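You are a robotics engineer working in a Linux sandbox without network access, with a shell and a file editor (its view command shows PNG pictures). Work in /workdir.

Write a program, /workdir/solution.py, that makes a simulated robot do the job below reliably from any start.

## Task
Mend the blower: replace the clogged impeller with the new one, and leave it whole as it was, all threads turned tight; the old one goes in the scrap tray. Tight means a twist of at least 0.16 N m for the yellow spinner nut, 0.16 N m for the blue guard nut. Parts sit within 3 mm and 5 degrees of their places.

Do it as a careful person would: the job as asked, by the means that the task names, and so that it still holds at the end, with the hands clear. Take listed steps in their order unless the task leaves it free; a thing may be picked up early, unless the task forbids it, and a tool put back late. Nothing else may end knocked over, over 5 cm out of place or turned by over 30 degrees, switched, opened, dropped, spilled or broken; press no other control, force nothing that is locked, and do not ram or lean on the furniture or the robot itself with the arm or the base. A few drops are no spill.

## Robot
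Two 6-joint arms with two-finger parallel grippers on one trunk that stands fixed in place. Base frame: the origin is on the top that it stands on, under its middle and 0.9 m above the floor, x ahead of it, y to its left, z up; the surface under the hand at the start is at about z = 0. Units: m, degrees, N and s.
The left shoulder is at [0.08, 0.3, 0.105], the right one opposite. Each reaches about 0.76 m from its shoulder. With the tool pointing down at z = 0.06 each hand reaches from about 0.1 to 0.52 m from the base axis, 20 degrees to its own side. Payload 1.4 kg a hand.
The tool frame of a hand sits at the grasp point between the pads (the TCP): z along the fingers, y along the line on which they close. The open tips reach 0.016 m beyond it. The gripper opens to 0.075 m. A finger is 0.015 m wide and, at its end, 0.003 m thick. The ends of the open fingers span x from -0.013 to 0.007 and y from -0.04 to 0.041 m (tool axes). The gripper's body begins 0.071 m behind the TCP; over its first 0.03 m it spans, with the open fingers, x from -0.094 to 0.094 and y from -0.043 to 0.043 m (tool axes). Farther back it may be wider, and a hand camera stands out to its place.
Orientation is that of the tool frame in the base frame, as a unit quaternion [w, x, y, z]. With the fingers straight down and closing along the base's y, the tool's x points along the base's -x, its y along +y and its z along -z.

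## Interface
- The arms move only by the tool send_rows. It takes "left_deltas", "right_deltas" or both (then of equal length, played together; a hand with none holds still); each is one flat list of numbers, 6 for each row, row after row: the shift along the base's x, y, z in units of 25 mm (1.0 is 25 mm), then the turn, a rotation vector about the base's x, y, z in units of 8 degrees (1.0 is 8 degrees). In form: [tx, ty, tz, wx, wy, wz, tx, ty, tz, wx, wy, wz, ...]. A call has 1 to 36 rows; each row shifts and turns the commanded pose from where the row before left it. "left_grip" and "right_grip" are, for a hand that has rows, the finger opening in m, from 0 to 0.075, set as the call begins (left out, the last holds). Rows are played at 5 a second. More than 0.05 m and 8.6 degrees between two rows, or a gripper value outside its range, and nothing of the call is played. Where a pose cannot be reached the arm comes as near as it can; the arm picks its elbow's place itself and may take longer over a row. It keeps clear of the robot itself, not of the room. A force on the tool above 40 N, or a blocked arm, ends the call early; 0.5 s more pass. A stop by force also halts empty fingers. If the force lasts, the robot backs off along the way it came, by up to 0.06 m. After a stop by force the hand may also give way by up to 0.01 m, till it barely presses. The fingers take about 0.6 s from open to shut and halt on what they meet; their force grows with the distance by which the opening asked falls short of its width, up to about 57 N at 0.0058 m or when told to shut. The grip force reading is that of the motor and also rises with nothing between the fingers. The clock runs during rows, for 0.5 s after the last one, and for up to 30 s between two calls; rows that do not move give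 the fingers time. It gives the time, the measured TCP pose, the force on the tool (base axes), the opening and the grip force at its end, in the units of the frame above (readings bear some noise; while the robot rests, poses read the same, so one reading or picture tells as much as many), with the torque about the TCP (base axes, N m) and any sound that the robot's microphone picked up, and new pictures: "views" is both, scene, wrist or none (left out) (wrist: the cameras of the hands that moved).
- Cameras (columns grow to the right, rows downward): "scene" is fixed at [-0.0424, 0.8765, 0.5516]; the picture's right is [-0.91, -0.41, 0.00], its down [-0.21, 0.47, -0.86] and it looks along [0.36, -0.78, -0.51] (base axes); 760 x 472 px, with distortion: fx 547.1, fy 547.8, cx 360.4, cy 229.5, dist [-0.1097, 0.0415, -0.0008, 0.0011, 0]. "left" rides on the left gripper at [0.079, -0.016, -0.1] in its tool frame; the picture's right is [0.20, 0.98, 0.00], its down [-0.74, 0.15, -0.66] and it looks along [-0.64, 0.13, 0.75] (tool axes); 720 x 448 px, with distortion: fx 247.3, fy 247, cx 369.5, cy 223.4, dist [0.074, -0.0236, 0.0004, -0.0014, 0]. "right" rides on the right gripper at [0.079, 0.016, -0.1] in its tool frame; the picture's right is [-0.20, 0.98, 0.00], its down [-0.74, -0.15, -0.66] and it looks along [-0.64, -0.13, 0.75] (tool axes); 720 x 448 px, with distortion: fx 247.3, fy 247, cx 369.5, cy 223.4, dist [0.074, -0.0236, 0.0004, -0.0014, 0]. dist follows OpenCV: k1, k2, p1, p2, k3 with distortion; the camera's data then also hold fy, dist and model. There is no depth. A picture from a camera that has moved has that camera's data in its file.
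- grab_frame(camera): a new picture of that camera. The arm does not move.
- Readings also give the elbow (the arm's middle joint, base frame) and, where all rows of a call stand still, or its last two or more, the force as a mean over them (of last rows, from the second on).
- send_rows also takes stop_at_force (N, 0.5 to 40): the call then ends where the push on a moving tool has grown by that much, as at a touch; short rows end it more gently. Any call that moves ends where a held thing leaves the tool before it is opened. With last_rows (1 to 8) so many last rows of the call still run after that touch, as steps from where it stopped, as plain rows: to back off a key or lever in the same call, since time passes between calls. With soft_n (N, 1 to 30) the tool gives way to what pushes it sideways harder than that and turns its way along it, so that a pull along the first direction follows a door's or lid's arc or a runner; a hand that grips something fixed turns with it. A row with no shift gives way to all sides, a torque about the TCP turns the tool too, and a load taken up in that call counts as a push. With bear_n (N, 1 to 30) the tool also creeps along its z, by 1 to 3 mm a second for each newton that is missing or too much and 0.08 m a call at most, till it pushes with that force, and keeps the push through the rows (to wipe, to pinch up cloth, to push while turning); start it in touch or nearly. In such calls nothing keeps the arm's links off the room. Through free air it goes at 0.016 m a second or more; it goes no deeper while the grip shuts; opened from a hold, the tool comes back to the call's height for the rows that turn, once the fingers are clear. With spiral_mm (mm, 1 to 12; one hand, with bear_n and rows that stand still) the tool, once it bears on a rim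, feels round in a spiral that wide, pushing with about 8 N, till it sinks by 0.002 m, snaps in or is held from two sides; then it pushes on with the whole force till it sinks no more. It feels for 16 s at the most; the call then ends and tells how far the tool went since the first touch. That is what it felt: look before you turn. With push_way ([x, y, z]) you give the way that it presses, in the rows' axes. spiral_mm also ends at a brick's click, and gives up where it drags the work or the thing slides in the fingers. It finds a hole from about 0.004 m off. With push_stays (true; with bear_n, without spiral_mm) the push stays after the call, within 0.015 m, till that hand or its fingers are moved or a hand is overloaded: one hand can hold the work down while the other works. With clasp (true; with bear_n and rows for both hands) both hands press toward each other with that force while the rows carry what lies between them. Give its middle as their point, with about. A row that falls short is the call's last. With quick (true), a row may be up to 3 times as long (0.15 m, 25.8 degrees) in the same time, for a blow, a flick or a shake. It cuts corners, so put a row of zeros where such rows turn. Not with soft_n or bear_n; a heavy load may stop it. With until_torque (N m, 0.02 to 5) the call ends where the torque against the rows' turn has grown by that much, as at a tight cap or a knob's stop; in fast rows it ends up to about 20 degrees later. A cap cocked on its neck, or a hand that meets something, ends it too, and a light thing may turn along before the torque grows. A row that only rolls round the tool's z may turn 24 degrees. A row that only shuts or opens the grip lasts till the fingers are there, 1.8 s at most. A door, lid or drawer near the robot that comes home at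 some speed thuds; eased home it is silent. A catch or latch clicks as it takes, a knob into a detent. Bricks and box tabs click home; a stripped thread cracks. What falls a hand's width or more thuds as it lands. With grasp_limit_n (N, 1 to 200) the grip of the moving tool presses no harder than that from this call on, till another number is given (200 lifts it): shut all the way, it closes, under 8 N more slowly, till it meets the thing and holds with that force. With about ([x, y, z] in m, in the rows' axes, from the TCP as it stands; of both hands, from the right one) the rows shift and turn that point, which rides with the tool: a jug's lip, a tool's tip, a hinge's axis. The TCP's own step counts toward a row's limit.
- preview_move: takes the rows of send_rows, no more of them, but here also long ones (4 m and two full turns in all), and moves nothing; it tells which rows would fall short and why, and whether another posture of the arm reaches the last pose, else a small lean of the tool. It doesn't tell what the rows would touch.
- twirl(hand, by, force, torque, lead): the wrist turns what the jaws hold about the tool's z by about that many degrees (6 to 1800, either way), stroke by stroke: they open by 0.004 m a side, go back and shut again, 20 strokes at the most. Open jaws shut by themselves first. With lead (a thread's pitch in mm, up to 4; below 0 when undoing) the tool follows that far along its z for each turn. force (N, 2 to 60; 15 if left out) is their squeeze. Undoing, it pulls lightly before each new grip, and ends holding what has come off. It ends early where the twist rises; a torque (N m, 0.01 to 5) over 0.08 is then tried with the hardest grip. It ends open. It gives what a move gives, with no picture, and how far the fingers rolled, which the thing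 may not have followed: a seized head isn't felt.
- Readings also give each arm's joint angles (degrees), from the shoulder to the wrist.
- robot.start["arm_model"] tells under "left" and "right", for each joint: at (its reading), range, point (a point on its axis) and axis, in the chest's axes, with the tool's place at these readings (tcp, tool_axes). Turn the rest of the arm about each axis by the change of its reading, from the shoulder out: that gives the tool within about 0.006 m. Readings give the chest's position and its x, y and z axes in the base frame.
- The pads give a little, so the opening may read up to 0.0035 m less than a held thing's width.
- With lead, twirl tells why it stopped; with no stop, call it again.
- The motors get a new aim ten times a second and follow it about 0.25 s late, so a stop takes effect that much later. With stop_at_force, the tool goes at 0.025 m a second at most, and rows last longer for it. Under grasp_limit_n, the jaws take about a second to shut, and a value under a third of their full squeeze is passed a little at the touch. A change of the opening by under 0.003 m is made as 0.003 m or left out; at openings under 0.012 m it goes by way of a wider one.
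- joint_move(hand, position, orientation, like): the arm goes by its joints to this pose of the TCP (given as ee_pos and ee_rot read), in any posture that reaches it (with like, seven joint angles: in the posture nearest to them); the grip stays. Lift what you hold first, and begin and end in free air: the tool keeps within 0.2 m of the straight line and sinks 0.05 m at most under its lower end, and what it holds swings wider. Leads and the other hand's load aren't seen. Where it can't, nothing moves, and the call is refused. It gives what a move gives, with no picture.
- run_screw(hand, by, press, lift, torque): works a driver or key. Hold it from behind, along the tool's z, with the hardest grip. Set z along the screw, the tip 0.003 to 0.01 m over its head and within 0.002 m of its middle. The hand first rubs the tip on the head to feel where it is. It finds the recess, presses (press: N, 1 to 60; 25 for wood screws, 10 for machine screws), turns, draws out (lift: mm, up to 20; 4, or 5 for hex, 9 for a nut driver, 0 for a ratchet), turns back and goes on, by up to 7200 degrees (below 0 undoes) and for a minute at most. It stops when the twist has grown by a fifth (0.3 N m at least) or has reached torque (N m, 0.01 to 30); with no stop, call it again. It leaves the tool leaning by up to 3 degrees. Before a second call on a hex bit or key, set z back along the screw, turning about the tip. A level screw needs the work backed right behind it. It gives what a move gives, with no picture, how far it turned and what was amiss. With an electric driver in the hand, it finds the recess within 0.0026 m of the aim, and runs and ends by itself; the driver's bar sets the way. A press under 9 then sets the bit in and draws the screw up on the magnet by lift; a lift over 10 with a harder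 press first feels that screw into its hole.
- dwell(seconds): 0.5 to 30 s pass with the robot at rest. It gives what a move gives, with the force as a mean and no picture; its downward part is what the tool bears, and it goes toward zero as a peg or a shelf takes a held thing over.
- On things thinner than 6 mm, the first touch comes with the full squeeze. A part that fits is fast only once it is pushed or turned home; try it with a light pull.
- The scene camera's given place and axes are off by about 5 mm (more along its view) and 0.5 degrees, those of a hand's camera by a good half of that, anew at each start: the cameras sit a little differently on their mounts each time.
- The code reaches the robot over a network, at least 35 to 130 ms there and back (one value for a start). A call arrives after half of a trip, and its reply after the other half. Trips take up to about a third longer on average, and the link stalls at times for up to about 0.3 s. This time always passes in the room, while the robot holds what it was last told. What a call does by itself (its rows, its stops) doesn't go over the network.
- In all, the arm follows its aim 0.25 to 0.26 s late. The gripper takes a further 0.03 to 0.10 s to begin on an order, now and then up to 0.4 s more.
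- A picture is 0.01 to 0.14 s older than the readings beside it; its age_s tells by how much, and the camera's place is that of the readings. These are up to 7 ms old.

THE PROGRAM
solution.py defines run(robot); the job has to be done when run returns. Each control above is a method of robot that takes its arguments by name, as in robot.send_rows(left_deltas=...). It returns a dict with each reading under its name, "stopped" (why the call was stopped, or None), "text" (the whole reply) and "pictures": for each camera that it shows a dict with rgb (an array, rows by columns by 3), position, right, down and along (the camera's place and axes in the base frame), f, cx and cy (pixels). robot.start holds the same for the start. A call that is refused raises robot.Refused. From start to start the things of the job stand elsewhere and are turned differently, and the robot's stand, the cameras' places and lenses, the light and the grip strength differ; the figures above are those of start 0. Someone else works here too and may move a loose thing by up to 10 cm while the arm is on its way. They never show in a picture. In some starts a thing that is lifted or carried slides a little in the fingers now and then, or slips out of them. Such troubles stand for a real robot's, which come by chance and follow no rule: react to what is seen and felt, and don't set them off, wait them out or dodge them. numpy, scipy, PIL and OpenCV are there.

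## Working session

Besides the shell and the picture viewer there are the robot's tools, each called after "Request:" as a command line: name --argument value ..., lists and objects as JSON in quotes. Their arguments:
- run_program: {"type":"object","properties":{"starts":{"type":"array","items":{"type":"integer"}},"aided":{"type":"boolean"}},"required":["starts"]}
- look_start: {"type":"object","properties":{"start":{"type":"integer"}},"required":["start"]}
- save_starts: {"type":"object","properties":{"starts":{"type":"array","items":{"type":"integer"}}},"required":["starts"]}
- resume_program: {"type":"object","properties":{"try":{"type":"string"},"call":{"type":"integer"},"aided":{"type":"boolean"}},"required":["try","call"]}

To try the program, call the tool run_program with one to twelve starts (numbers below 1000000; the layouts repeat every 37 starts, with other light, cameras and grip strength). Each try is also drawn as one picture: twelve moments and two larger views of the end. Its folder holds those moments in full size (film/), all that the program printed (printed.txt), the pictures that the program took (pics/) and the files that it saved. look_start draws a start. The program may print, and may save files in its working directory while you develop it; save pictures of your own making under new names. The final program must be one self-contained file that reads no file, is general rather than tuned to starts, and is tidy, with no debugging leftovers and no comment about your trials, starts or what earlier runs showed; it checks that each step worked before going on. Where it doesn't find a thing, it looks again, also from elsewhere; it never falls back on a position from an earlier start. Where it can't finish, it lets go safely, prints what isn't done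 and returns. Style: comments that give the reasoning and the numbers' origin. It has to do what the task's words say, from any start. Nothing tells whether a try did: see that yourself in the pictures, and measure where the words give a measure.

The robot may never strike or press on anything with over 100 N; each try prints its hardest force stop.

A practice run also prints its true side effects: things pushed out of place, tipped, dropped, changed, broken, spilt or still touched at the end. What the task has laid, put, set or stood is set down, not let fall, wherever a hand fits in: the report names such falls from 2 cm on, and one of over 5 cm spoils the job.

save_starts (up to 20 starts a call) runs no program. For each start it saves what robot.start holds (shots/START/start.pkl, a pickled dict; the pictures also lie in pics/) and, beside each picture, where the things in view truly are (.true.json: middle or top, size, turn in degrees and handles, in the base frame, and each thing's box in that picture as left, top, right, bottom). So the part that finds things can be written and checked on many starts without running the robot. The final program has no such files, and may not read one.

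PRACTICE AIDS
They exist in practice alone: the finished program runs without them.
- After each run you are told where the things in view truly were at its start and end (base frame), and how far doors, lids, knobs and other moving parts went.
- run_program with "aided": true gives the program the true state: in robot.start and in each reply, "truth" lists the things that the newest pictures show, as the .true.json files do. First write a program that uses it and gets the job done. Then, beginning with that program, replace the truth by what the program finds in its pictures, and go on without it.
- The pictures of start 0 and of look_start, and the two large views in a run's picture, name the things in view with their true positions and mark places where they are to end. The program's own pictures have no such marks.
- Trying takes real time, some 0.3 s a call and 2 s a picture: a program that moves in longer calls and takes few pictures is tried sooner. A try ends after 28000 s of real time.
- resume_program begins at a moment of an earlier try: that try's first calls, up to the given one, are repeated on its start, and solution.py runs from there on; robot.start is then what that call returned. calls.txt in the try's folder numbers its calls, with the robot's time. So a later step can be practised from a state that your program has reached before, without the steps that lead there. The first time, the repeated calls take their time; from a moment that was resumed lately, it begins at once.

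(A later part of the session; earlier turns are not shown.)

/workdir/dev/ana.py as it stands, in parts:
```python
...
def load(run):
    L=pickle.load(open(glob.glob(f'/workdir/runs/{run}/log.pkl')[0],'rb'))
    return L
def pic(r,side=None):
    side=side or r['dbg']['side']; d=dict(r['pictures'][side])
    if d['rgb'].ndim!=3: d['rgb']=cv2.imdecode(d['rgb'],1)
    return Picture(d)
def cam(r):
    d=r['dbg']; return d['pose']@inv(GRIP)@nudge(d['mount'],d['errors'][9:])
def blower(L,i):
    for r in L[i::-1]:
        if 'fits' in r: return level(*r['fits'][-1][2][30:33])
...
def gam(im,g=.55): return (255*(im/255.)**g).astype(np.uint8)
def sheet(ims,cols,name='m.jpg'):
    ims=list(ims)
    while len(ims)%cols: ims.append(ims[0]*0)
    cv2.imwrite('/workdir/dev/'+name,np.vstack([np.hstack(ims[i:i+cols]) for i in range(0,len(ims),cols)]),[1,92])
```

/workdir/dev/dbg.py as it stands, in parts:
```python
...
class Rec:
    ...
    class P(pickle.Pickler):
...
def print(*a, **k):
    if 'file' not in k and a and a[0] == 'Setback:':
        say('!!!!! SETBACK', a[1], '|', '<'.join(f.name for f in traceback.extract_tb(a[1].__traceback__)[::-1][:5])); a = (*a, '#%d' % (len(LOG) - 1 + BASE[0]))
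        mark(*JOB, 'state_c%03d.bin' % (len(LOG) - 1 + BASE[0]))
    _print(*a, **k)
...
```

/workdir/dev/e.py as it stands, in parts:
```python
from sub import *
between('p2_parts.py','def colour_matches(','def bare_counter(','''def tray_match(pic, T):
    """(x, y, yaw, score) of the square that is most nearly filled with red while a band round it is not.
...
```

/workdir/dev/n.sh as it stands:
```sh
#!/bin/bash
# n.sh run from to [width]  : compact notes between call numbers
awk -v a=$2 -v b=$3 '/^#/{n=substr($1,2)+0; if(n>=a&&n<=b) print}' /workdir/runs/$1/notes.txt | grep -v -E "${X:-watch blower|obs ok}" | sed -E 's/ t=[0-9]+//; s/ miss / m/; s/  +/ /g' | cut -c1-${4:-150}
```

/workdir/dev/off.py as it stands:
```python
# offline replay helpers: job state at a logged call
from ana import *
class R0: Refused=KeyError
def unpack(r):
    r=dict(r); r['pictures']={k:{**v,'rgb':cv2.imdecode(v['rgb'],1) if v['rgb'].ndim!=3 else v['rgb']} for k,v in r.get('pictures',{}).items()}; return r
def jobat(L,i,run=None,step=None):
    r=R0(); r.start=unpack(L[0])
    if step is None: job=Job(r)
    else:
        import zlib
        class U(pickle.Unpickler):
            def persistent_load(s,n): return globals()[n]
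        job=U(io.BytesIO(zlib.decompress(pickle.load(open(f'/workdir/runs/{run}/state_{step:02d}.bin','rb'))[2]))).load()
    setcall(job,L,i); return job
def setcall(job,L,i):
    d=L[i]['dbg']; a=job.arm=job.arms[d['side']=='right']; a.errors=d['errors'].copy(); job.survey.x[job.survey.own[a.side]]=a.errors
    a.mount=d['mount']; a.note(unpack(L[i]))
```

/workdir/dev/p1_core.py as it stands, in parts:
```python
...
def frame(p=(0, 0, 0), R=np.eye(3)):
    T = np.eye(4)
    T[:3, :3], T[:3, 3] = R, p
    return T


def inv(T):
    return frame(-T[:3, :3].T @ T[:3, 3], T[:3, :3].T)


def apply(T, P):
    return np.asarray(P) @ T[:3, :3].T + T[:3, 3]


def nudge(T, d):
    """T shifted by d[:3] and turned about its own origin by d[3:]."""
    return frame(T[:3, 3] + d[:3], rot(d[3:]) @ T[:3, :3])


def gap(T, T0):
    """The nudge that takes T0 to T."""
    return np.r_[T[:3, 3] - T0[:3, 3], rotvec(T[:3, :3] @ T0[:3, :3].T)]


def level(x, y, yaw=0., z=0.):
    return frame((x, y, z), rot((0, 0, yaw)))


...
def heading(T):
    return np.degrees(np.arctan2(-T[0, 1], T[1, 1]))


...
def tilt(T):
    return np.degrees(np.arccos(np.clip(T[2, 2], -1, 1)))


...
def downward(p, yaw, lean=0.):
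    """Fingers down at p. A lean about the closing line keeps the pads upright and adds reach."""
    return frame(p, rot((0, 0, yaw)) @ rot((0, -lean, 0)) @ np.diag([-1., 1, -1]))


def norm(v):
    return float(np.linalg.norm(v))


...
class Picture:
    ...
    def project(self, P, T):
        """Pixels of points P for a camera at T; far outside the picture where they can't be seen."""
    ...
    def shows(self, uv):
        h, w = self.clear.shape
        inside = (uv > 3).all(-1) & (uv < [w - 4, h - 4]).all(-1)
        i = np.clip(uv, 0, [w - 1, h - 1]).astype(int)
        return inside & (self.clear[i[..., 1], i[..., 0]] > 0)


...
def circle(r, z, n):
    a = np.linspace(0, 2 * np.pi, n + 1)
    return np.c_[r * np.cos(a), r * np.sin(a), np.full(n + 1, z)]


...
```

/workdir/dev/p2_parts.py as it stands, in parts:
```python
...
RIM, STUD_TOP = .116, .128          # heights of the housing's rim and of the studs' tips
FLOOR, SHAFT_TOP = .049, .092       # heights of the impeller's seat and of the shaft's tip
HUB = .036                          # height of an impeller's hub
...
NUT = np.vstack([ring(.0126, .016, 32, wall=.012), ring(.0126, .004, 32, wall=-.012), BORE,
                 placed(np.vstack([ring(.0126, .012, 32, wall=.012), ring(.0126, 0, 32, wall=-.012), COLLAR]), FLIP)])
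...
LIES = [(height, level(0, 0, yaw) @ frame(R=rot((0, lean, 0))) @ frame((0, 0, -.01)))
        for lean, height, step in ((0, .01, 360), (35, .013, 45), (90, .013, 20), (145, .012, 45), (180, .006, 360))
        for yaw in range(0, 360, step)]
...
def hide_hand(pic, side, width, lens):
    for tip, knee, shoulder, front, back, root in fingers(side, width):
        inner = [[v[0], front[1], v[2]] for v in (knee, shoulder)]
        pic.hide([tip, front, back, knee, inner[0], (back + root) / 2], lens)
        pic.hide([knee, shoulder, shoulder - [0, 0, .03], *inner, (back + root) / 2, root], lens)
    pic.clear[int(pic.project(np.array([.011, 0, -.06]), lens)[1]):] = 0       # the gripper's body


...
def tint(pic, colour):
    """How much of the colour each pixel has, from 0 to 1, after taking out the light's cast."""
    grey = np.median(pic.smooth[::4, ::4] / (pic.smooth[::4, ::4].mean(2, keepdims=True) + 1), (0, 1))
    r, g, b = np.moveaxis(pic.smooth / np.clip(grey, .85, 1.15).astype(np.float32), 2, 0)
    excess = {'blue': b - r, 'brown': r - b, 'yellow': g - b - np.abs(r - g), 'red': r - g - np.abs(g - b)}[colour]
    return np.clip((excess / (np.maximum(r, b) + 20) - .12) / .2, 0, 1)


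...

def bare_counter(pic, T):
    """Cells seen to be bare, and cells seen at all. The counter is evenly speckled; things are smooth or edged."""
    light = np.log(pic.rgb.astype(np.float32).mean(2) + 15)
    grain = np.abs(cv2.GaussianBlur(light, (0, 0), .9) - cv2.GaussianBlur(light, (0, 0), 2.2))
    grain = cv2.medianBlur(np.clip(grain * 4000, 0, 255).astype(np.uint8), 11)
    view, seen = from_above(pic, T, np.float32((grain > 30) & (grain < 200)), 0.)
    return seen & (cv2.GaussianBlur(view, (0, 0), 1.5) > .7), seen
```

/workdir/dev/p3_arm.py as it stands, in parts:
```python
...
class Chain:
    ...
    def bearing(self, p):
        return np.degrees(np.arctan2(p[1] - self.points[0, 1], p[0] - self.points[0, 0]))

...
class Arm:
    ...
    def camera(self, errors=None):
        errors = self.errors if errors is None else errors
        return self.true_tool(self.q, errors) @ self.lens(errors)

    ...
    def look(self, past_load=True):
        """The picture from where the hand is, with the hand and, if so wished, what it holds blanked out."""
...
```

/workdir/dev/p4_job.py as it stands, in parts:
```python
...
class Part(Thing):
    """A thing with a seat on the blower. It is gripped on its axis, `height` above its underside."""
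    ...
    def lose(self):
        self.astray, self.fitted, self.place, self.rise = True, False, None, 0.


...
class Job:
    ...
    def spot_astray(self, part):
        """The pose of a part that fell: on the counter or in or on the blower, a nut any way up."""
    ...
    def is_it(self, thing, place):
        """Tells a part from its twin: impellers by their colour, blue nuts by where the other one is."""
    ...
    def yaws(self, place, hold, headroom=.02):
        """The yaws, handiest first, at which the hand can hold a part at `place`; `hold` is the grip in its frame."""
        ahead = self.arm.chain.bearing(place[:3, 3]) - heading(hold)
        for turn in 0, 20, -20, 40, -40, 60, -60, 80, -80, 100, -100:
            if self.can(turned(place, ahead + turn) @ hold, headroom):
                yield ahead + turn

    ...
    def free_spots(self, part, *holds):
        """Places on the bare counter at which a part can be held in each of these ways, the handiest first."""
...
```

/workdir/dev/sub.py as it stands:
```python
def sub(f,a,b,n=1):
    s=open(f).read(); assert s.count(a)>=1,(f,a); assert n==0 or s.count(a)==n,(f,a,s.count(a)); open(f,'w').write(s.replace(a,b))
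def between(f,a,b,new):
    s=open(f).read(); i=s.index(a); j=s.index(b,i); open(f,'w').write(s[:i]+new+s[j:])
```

View /workdir/dev/m.jpg

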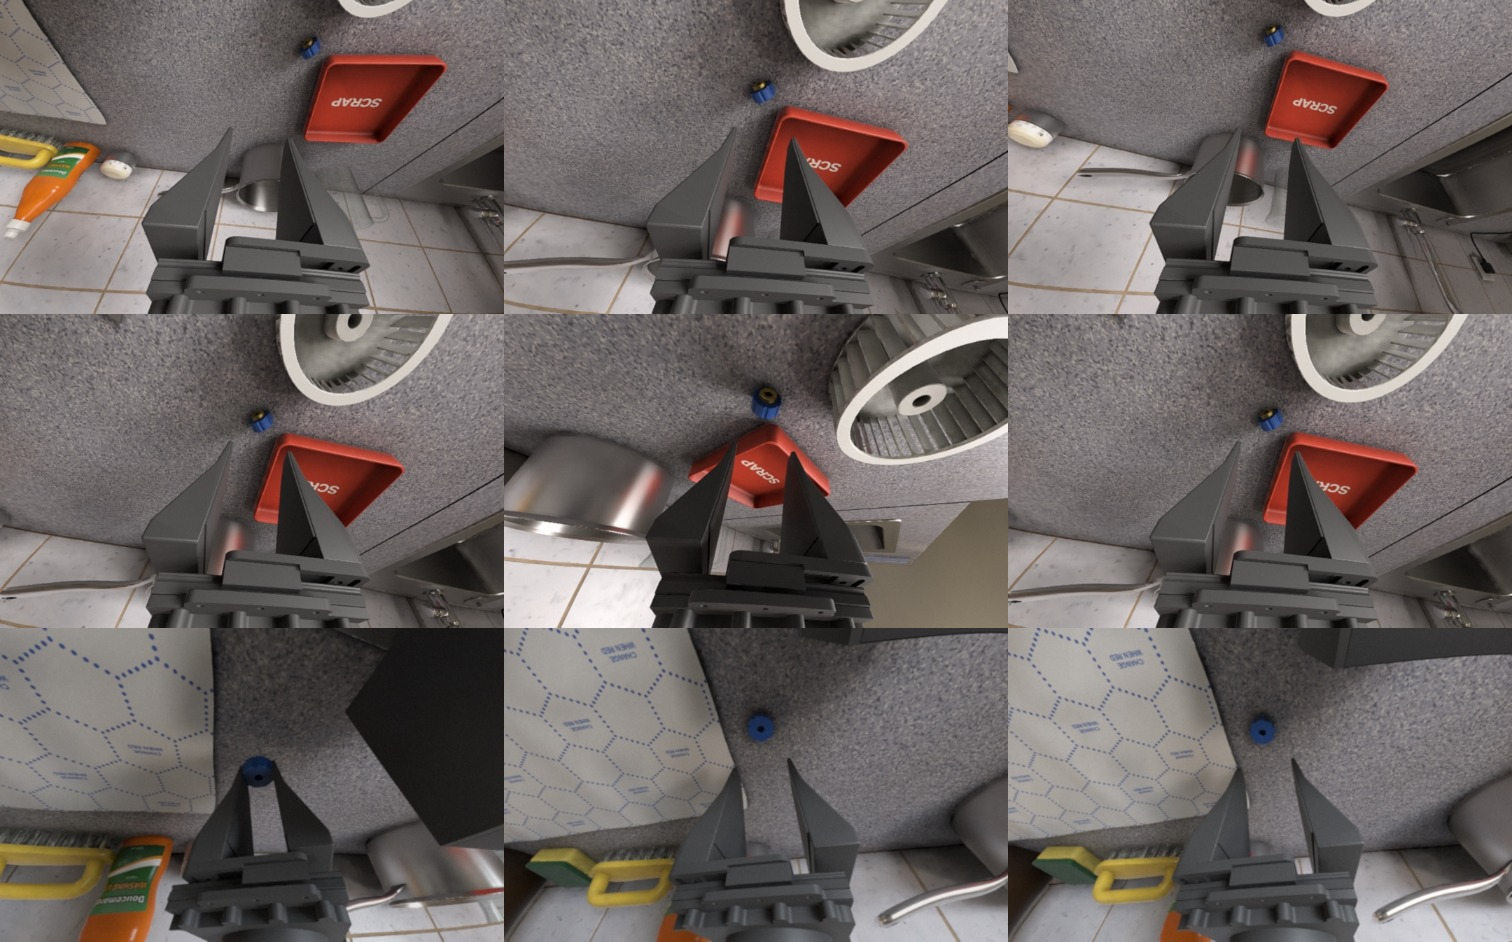

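```bash
cd /workdir/dev; cat > nd.py <<'E'
# dataset of loose nuts (not held, not seated) with truth
from off import *
D=[]
for run in sys.argv[1:]:
    L=load(run)
    for i,r in enumerate(L):
        if 'dbg' not in r or not r.get('pictures') or r['dbg']['side'] not in r['pictures']: continue
        p=None; eye=cam(r); g=r['dbg']['pose'][:3,3]
        for t in r.get('truth',[]):
            if 'centre' not in t or 'nut' not in t['name']: continue
            c=np.array(t['centre'])
            if norm(c-g)<.02 or c[2]<-.05: continue
            if t['tilt']<3 and (abs(c[2]-.129)<.002 or abs(c[2]-.093)<.002): continue
            p=p or pic(r); hide_hand(p,r['dbg']['side'],r[r['dbg']['side']+'_gripper_width'],nudge(r['dbg']['mount'],r['dbg']['errors'][9:]))
            u=p.project(c,eye); d=norm(c-eye[:3,3])
            if d>.36 or not p.shows(u+np.array([[0,0],[14,0],[-14,0],[0,14],[0,-14]])).all() or r['dbg']['load']: continue
            D.append(dict(run=run,i=i,t=t,eye=eye,u=u,d=d,pic=r['pictures'][r['dbg']['side']],clear=np.packbits(p.clear)))
    del L
pickle.dump(D,open('nd.pkl','wb'))
import collections
print(collections.Counter((d['t']['name'][:4],int(round(d['t']['tilt']/15)*15),d['t']['centre'][2]>.03) for d in D))
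E
python3 nd.py 015_start13 015_start15 015_start16 015_start18 016_start13 016_start15 016_start17 016_start18 014_start7 014_start8 014_start10 014_start12
cat > t8.py <<'E'
from off import *
D=pickle.load(open('nd.pkl','rb')); ims=[]
S=[d for d in D if d['t']['tilt']>10]; S=S[::max(1,len(S)//44)][:44]+[d for d in D if d['t']['name'][0]=='y'][::4][:11]+[d for d in D if d['t']['name'][0]=='b' and d['t']['tilt']<10][::15][:11]
for d in S:
    im=cv2.imdecode(d['pic']['rgb'],1)[...,::-1]; h=.022*247/d['d']*1.3
    c=cv2.warpAffine(im,np.array([[65/h,0,65-d['u'][0]*65/h],[0,65/h,65-d['u'][1]*65/h]]),(130,130),flags=cv2.INTER_CUBIC)
    c=gam(c,.7); cv2.putText(c,'%s %d t%d d%d'%(d['run'][-2:],d['i'],d['t']['tilt'],d['d']*100),(2,10),0,.38,(0,0,255)); ims.append(c)
sheet(ims,11)
E
python3 t8.py
```

```text
Counter({('blue', 180, True): 144, ('blue', 0, False): 140, ('blue', 0, True): 51, ('blue', 90, False): 37, ('yell', 0, False): 26, ('blue', 30, True): 5, ('blue', 180, False): 5})
```

View /workdir/dev/m.jpg

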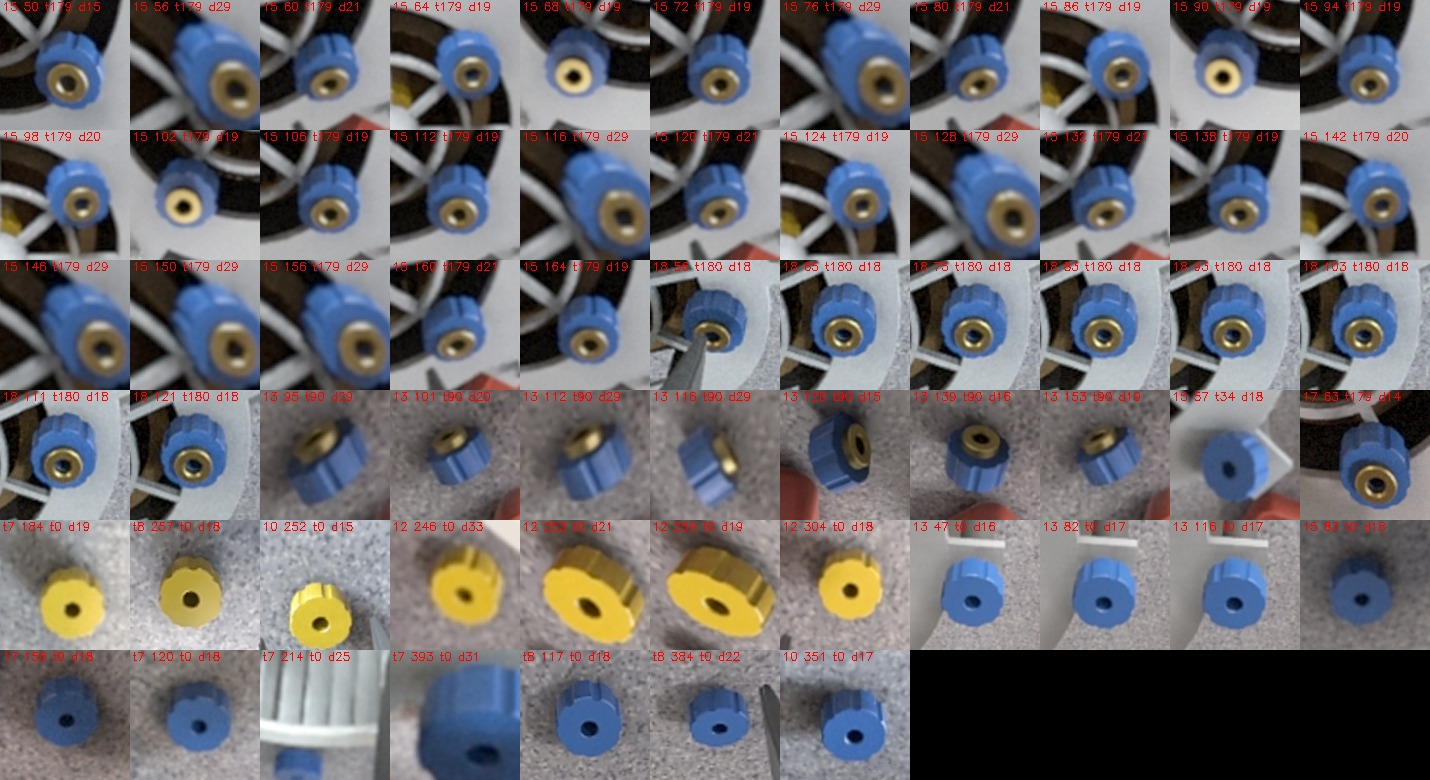

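```bash
cd /workdir/dev; cat > nd2.py <<'E'
from off import *
from multiprocessing import Pool
import time
cv2.setNumThreads(1)
D=pickle.load(open('nd.pkl','rb'))
cat=lambda d:(d['t']['name'][:1],int(round(d['t']['tilt']/15)*15),d['t']['centre'][2]>.03)
S=[]
for c in sorted(set(map(cat,D))):
    s=[d for d in D if cat(d)==c and d['d']<.3]; S+=s[::max(1,len(s)//24)]
def recolour(rgb):      # blue plastic made yellow
    f=rgb.astype(np.float32); r,g,b=np.moveaxis(f,2,0); w=np.clip(((b-r)/(b+20)-.05)/.25,0,1)[...,None]
    y=np.dstack([b*1.25,b*1.08,r*.7]); return np.clip(f*(1-w)+y*w,0,255).astype(np.uint8)
S+=[dict(d,fake=True) for d in S if d['t']['tilt']>10 and d['t']['name'][0]=='b']
class A: pass
def one(d):
    data=dict(d['pic']); data['rgb']=cv2.imdecode(data['rgb'],1)
    if d.get('fake'): data['rgb']=recolour(data['rgb'])
    p=Picture(data); p.clear=np.unpackbits(d['clear']).reshape(p.clear.shape)
    job=Job.__new__(Job); a=job.arm=A(); a.look=lambda:p; a.camera=lambda:d['eye']
    c=np.array(d['t']['centre'])
    part=Part(np.eye(4),0,0,0,'n',NUT,[(0,0,0)],'blue' if d['t']['name'][0]=='b' and not d.get('fake') else 'yellow')
    job.blower=A(); job.blower.place=level(*(c[:2] if c[2]>.03 else c[:2]+1))
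    job.is_it=lambda t,P: norm(P[:2,3]-c[:2])<.06
    t=time.time(); P=job.spot_astray(part); t=time.time()-t
    if P is None: return None,t
    e=(apply(P,(0,0,.008))-c)*1000
    if d['t']['tilt']>80 and d['t']['tilt']<100: ang=np.degrees(np.arccos(P[:3,2]@[np.cos(np.radians(d['t']['yaw']+90)),np.sin(np.radians(d['t']['yaw']+90)),0]))
    else: ang=abs(tilt(P)-d['t']['tilt'])
    return np.r_[e,ang],t
if __name__=='__main__':
    R=Pool(8).map(one,S)
    key=lambda d:cat(d)+(d.get('fake',False),)
    for c in sorted(set(map(key,S))):
        r=[(d,x[0]) for d,x in zip(S,R) if key(d)==c]; ok=np.array([x for _,x in r if x is not None and x[3]<20 and norm(x[:3])<12]).reshape(-1,4)
        print(c,len(r),'none',sum(x is None for _,x in r),'ok',len(ok),'mean',ok.mean(0) if len(ok) else '','sd',ok.std(0) if len(ok) else '',[(d['run'][1:3]+'_'+d['run'][-2:],d['i'],int(d['d']*100),None if x is None else int(x[3])) for d,x in r if x is None or x[3]>=20 or norm(x[:3])>=12][:4])
    print('time',np.mean([x[1] for x in R]))
E
nproc; python3 nd2.py
```

```text
2
('b', 0, False, False) 26 none 1 ok 22 mean [-0.44  1.28 -1.62  2.02] sd [2.31 3.16 1.83 0.98] [('16_15', 98, 20, 27), ('16_15', 107, 19, 26), ('14_t7', 188, 29, None), ('14_t7', 214, 25, 2)]
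('b', 0, True, False) 26 none 0 ok 26 mean [ 3.85 -1.67 -3.13  0.61] sd [1.6  0.82 0.34 0.47] []
('b', 30, True, False) 5 none 0 ok 5 mean [ 3.75  3.75 -0.91  1.4 ] sd [1.09 1.11 0.46 0.82] []
('b', 30, True, True) 5 none 0 ok 5 mean [2.67 3.23 0.59 2.42] sd [1.26 0.63 1.18 0.97] []
('b', 90, False, False) 37 none 8 ok 16 mean [ 0.37  1.87 -3.08  1.77] sd [1.49 1.71 1.89 1.65] [('16_13', 94, 23, None), ('16_13', 95, 29, 119), ('16_13', 97, 20, None), ('16_13', 98, 28, None)]
('b', 90, False, True) 37 none 4 ok 18 mean [-0.21  1.26 -3.46  2.17] sd [2.58 2.71 2.44 1.52] [('16_13', 94, 23, 108), ('16_13', 95, 29, 118), ('16_13', 97, 20, None), ('16_13', 98, 28, None)]
('b', 180, False, False) 5 none 0 ok 5 mean [-0.63 -0.36 -2.35  3.93] sd [1.77 1.51 1.11 0.39] []
('b', 180, False, True) 5 none 0 ok 5 mean [ 0.02  0.04 -3.98  5.77] sd [2.19 1.59 0.78 3.09] []
('b', 180, True, False) 24 none 0 ok 23 mean [ 3.83  2.61 -1.2   1.65] sd [2.5  2.04 0.58 1.16] [('15_15', 64, 19, 175)]
('b', 180, True, True) 24 none 0 ok 24 mean [3.23 2.64 0.24 2.08] sd [2.5  2.01 1.   0.98] []
('y', 0, False, False) 22 none 0 ok 20 mean [-2.02  2.66 -0.98  1.12] sd [1.47 3.2  1.89 0.93] [('14_10', 176, 19, 2), ('14_10', 252, 15, 1)]
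time 3.050971409788838
```

```bash
cd /workdir/dev; python3 - <<'E'
from sub import *
sub('p2_parts.py','''def bare_counter(pic, T):''','''def nut_likeness(pic, T, colour):
    """A function that tells, from 0 to 1, how well a nut in a given pose explains the picture.

    A nut is too small and plain for its edges to tell how it lies. Instead it is drawn: its outline should
    cover the patch of colour, and within it wall, face, collar and bore should each be of one shade.
    """
    patch, shades = tint(pic, colour), np.log(pic.smooth + 15)
    rims = np.array([circle(r, z, 20) for r, z in ((.0126, .004), (.0126, .016), (.0074, 0), (.0074, .004), (.003, 0), (.003, .016))])

    def likeness(place):
        u = pic.project(apply(place, rims), T)
        if not pic.shows(u[:2].mean((0, 1))):
            return 0.
        (x0, y0), (x1, y1) = np.clip([u.min((0, 1)) - 5, u.max((0, 1)) + 6], 0, patch.shape[::-1]).astype(int)
        drawn, up = np.zeros((y1 - y0, x1 - x0), np.uint8), apply(inv(place), T[:3, 3])[2]
        layers = [(u[2:4], 3, True), (u[:2], 1, True), (u[1], 2, up > .016), (u[5], 4, up > .016),
                  (u[0], 2, up < .004), (u[2:4], 3, up < .004), (u[4], 4, up < 0)]
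        for corners, label, shows in layers:
            if shows:
                cv2.fillConvexPoly(drawn, cv2.convexHull(np.int32((corners.reshape(-1, 2) - (x0, y0)) * 16)), label, shift=4)
        clear = pic.clear[y0:y1, x0:x1] > 0
        label, tinted, shade = drawn[clear], patch[y0:y1, x0:x1][clear], shades[y0:y1, x0:x1][clear]
        wheel, plastic = (label == 1) | (label == 2), label < 3
        cover = tinted[wheel].sum() / (np.maximum(tinted, wheel)[plastic].sum() + 1)
        left = sum(shade[label == k].var(0).sum() * (label == k).sum() for k in np.unique(label[label > 0]))
        return cover * (1 - .7 * left / (shade[label > 0].var(0).sum() * (label > 0).sum() + 1e-6))

    return likeness


def climb(score, place, steps):
    """The best pose near `place`, found by nudges of shrinking size; and its score."""
    best = score(place)
    for size in 1, 1, .5, .5, .25:
        for d in np.vstack([steps, -steps]) * size:
            value = score(nudge(place, d))
            if value > best:
                best, place = value, nudge(place, d)
    return place, best


def bare_counter(pic, T):''')
E
cat > nv.py <<'E'
def spot_astray(self, nut):
    pic, eye = self.arm.look(), self.arm.camera()
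    likeness, guesses = nut_likeness(pic, eye, nut.colour), []
    for z in 0., FLOOR, FLOOR + HUB, RIM + .004:
        for guess in self.guesses(nut, z):
            if z and norm(gap(guess, self.blower.place)[:2]) > .125: continue
            sight = apply(guess, (0, 0, .01)) - eye[:3, 3]
            for height, lie in LIES:
                if z or tilt(lie) % 90 < 1 or tilt(lie) % 90 > 89:
                    guesses.append(frame(eye[:3, 3] + sight * (z + height - eye[2, 3]) / sight[2]) @ lie)
    guesses = [g for g in guesses if self.is_it(nut, g)]
    steps = np.diag([.0015, .0015, 0, 0, 0, 8])[[0, 1, 5]]
    fits = [climb(likeness, g, steps) for g in sorted(guesses, key=likeness)[-8:]]
    place, s = max(fits, key=lambda f: f[1] * (1 - .1 * abs(np.sin(np.radians(2 * tilt(f[0]))))), default=(None, 0))
    SC.append(s)
    return place if s > .3 else None
SC=[]
Job.spot_astray = spot_astray
E
sed -i 's/^class A: pass/class A: pass\nif len(sys.argv)>1: exec(open(sys.argv[1]).read())/' nd2.py; sed -i 's/return np.r_\[e,ang\],t/return np.r_[e,ang,100*SC[-1] if "SC" in globals() else 0],t/; s/reshape(-1,4)/reshape(-1,5)/' nd2.py; python3 nd2.py nv.py
```

```text
('b', 0, False, False) 26 none 1 ok 23 mean [-1.52  1.22  0.    0.   67.64] sd [2.67 2.52 0.   0.   5.57] [('14_t7', 188, 29, None), ('14_t7', 214, 25, 0), ('14_10', 434, 15, 0)]
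('b', 0, True, False) 26 none 0 ok 26 mean [ 5.92 -1.85 -7.    0.   68.55] sd [1.9  2.31 0.   0.   4.25] []
('b', 30, True, False) 5 none 0 ok 5 mean [ 2.68  3.41  0.36  1.   75.62] sd [1.35 0.18 0.   0.   5.66] []
('b', 30, True, True) 5 none 0 ok 5 mean [ 2.66  3.44  0.36  1.   73.33] sd [1.17 0.31 0.   0.   8.06] []
('b', 90, False, False) 37 none 0 ok 35 mean [-1.29 -0.87  1.    2.63 61.32] sd [1.63 2.19 0.   2.07 7.85] [('16_17', 190, 19, 180), ('16_17', 198, 16, 180)]
('b', 90, False, True) 37 none 0 ok 32 mean [-1.49 -1.18  1.    2.72 59.69] sd [1.75 2.17 0.   2.2  5.85] [('16_13', 117, 29, 176), ('16_17', 93, 19, 177), ('16_17', 96, 20, 180), ('16_17', 99, 18, 172)]
('b', 180, False, False) 5 none 0 ok 5 mean [-1.84 -1.51  0.    0.   56.88] sd [2.24 1.45 0.   0.   4.98] []
('b', 180, False, True) 5 none 0 ok 5 mean [-2.27 -1.64  0.    0.   44.36] sd [1.89 1.4  0.   0.   6.57] []
('b', 180, True, False) 24 none 0 ok 24 mean [ 3.54  2.85 -1.    0.75 52.36] sd [2.67 2.03 0.   0.43 4.11] []
('b', 180, True, True) 24 none 0 ok 24 mean [ 3.44  2.86 -1.    0.75 51.6 ] sd [2.64 2.05 0.   0.43 4.59] []
('y', 0, False, False) 22 none 0 ok 19 mean [-2.56  1.99  0.    0.   61.85] sd [1.41 2.66 0.   0.   5.96] [('14_10', 176, 19, 0), ('14_10', 251, 18, 0), ('14_10', 252, 15, 0)]
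time 0.6019153241757993
```

```bash
cd /workdir/dev; X='watch|obs ok|settle|stroke' ./n.sh 016_start17 63 206 150 | grep -E "astray|held|pick<|put_down<|DROP|SETBACK|=====" | grep -v let_go | sed -E 's/ m\[[^]]*\]//; s/to seat \[[^]]*\]//; s/share//; s/chi 0//' | cut -c1-125
```

```text
#63 DROP blue nut from 184 [([0.283, -0.045, 0.129], 179), ([0.204, -0.175, 0.129], 0)]
#63 !!!!! SETBACK practice drop | park<take_off<<lambda><attempt
#66 astray blue nut [285.8 -40.1 136.3 177.0 19.4] est-truth [3.2 5.0 -0.6] yaw -0/129 tilt 179
#67 astray blue nut [287.4 -40.1 135.5 176.9 34.4] est-truth [4.7 5.1 -1.5] yaw 0/129 tilt 179
#68 astray blue nut [287.3 -39.0 138.3 177.4 151.6] est-truth [4.0 6.2 1.3] yaw -0/129 tilt 179
#70 astray blue nut [284.8 -39.7 135.4 178.1 27.8] est-truth [2.1 5.5 -1.6] yaw -7/129 tilt 179
#74 pick<retrieve r [285.0 -38.6 131.5] y109 l38 F [0.2 -0.5 1.6] Mz -0.01 w23.4 
#75 held  0.62 n 32  [-2.2 0.0 0.4 -0.0 0.7 0.1]  tilt 178.0 est-truth [0.8 6.6 -1.3] yaw -7/135 ti
#78 put_down<roll r [368.7 -243.5 23.9] y71 l38 F [-2.9 -3.1 -1.5] Mz 0.00 w23.4 
#96 astray blue nut [364.1 -255.2 11.0 89.9 72.6] est-truth [-4.5 -3.6 -1.0] yaw 73/160 tilt 90
#99 astray blue nut [374.3 -236.2 6.7 89.0 -109.0] est-truth [0.7 0.3 -5.2] yaw -109/160 tilt 90
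#100 astray blue nut [374.4 -236.0 8.1 90.0 -109.6] est-truth [0.7 0.5 -3.9] yaw -110/160 tilt 90
#103 astray blue nut [371.9 -234.8 13.1 86.5 -108.4] est-truth [-1.6 1.7 1.6] yaw -108/160 tilt 90
#109 pick<retrieve r [368.5 -243.7 12.8] y72 l38 F [-0.8 0.1 0.3] Mz 0.03 w23.0 
#110 held  0.62 n 18  [1.1 0.3 4.6 -0.0 -5.1 0.2]  tilt 91.3 est-truth [0.3 3.1 -3.7] yaw -109/160
#112 put_down<roll r [368.4 -242.1 22.5] y71 l38 F [-3.9 -2.4 0.4] Mz -0.06 w23.0 
#131 astray blue nut [370.2 -244.7 -4.0 4.5 73.7] est-truth [-0.6 -1.1 -4.0] yaw 1/-132 tilt 0
#134 astray blue nut [370.5 -244.0 -4.2 3.0 40.4] est-truth [-0.1 -0.7 -4.2] yaw -3/-132 tilt 0
#135 astray blue nut [370.6 -243.0 -4.8 2.2 42.0] est-truth [-0.2 0.2 -4.8] yaw 3/-132 tilt 0
#138 pick<retrieve r [370.9 -242.5 8.0] y30 l3 F [-0.4 -0.1 0.2] Mz 0.00 w23.4 
#139 held  0.89 n 24  [-0.1 0.2 0.0 0.1 -0.5 -0.0]  tilt 2.0 est-truth [0.2 1.3 -5.4] yaw 3/-130 t
#141 held  0.85 n 23  [0.2 -0.1 -0.3 -0.1 -0.3 0.0]  tilt 0.4 est-truth [1.3 1.1 -4.7] yaw 4/-129
#142 put_down<park r [368.7 -243.5 23.1] y30 l5 F [-0.5 0.3 -0.3] Mz 0.02 w23.0 
#155 ===== 3 take off the second guard nut
#160 pick<take r [370.7 -243.6 8.6] y30 l10 F [0.5 -0.5 0.5] Mz 0.03 w23.0 
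#161 held  0.86 n 24  [-0.7 0.1 0.8 0.0 0.0 -0.0]  tilt 0.1 est-truth [0.9 3.5 -4.3] yaw 30/-128 t
#163 DROP blue nut from 164 [([0.378, -0.238, 0.008], 180), ([0.204, -0.175, 0.129], 0)]
#164 astray blue nut [379.7 -240.2 13.8 176.1 -11.5] est-truth [2.3 -2.3 -2.2] yaw -0/8 tilt 180
#165 astray blue nut [375.4 -237.2 13.3 176.6 -14.6] est-truth [-2.2 0.7 -2.7] yaw 2/8 tilt 180
#168 astray blue nut [375.1 -239.3 15.4 175.4 8.4] est-truth [-2.3 -1.3 -0.6] yaw 0/8 tilt 180
#169 astray blue nut [376.6 -235.5 11.9 176.2 -108.9] est-truth [-1.6 2.0 -4.1] yaw -16/8 tilt 180
#171 pick<retrieve r [375.3 -235.0 8.1] y72 l28 F [0.3 -1.4 3.5] Mz 0.05 w23.0 
#172 held  0.59 n 32  [-1.4 0.3 0.9 0.0 -0.1 -0.0]  tilt 176.1 est-truth [-0.5 5.0 -5.0] yaw -16/
#174 put_down<roll r [369.1 -251.0 25.5] y69 l38 F [-1.1 -0.2 0.5] Mz 0.00 w23.0 
#193 astray blue nut None 
#194 astray blue nut [378.8 -246.6 12.0 91.9 -111.6] est-truth [3.8 -2.0 -0.2] yaw -112/-22 tilt 90
#195 astray blue nut [372.3 -243.3 13.5 91.7 -109.6] est-truth [-2.3 1.1 1.2] yaw -110/-22 tilt 90
#198 astray blue nut [374.3 -242.7 7.4 88.5 -111.7] est-truth [-0.6 1.9 -4.3] yaw -111/-22 tilt 90
#199 astray blue nut [373.3 -242.4 8.4 88.8 -111.3] est-truth [-1.6 2.1 -3.4] yaw -111/-22 tilt 90
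#204 pick<retrieve r [369.9 -251.6 7.7] y-111 l28 F [-0.1 -0.0 0.6] Mz 0.04 w23.4 
#205 held  0.40 n 19  [-1.5 -0.1 -0.5 0.0 -0.5 -0.1]  tilt 88.7 est-truth [-3.6 4.1 -3.5] yaw -11
#205 !!!!! SETBACK there is no room on the counter for the blue nut | free_spot<roll<retrieve<attempt
#206 !!!!! SETBACK there is no room on the counter for the blue nut | free_spot<roll<retrieve<attempt
```

```bash
cd /workdir/dev; cat > t8.py <<'E'
from off import *
L=load('016_start17'); job=jobat(L,205,'016_start17',3); a=job.arm; nut=job.blue[0]
nut.lose(); a.load=nut; a.held=L[205]['held']
print([ (l,round(tilt(downward((0,0,0),0,l)@a.held))) for l in (-38,0,38)], a.held[:3,3]*1000)
for h,n in ((38,-38),(-38,38),(38,-28),(-38,28),(-34,20),(-30,0)):
    H=[downward((0,0,.0125),0,l) for l in (h,n)]
    s=next(job.free_spots(nut,*H),None); print(h,n,None if s is None else (s[:2,3],heading(s)))
s=level(.369,-.251)
for l in (38,-38,-34,-30,-20): print(l,[int(y-job.arm.chain.bearing(s[:3,3])) for y in job.yaws(s,downward((0,0,.0125),0,l))])
print(job.bare.sum())
E
python3 t8.py
```

```text
[(-38, 98), (0, 60), (38, 22)] [8.91 0.04 4.03]
38 -38 None
-38 38 None
38 -28 (array([ 0.37, -0.24]), np.float64(50.466251788946465))
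-38 28 None
-34 20 (array([ 0.37, -0.24]), np.float64(70.46625178894647))
-30 0 (array([ 0.37, -0.24]), np.float64(70.46625178894647))
38 [20, 40, 60, 80]
-38 []
-34 [60, -60, -80, -100]
-30 [60, -60, -80, -100]
-20 [20, 40, -40, 60]
65209
```

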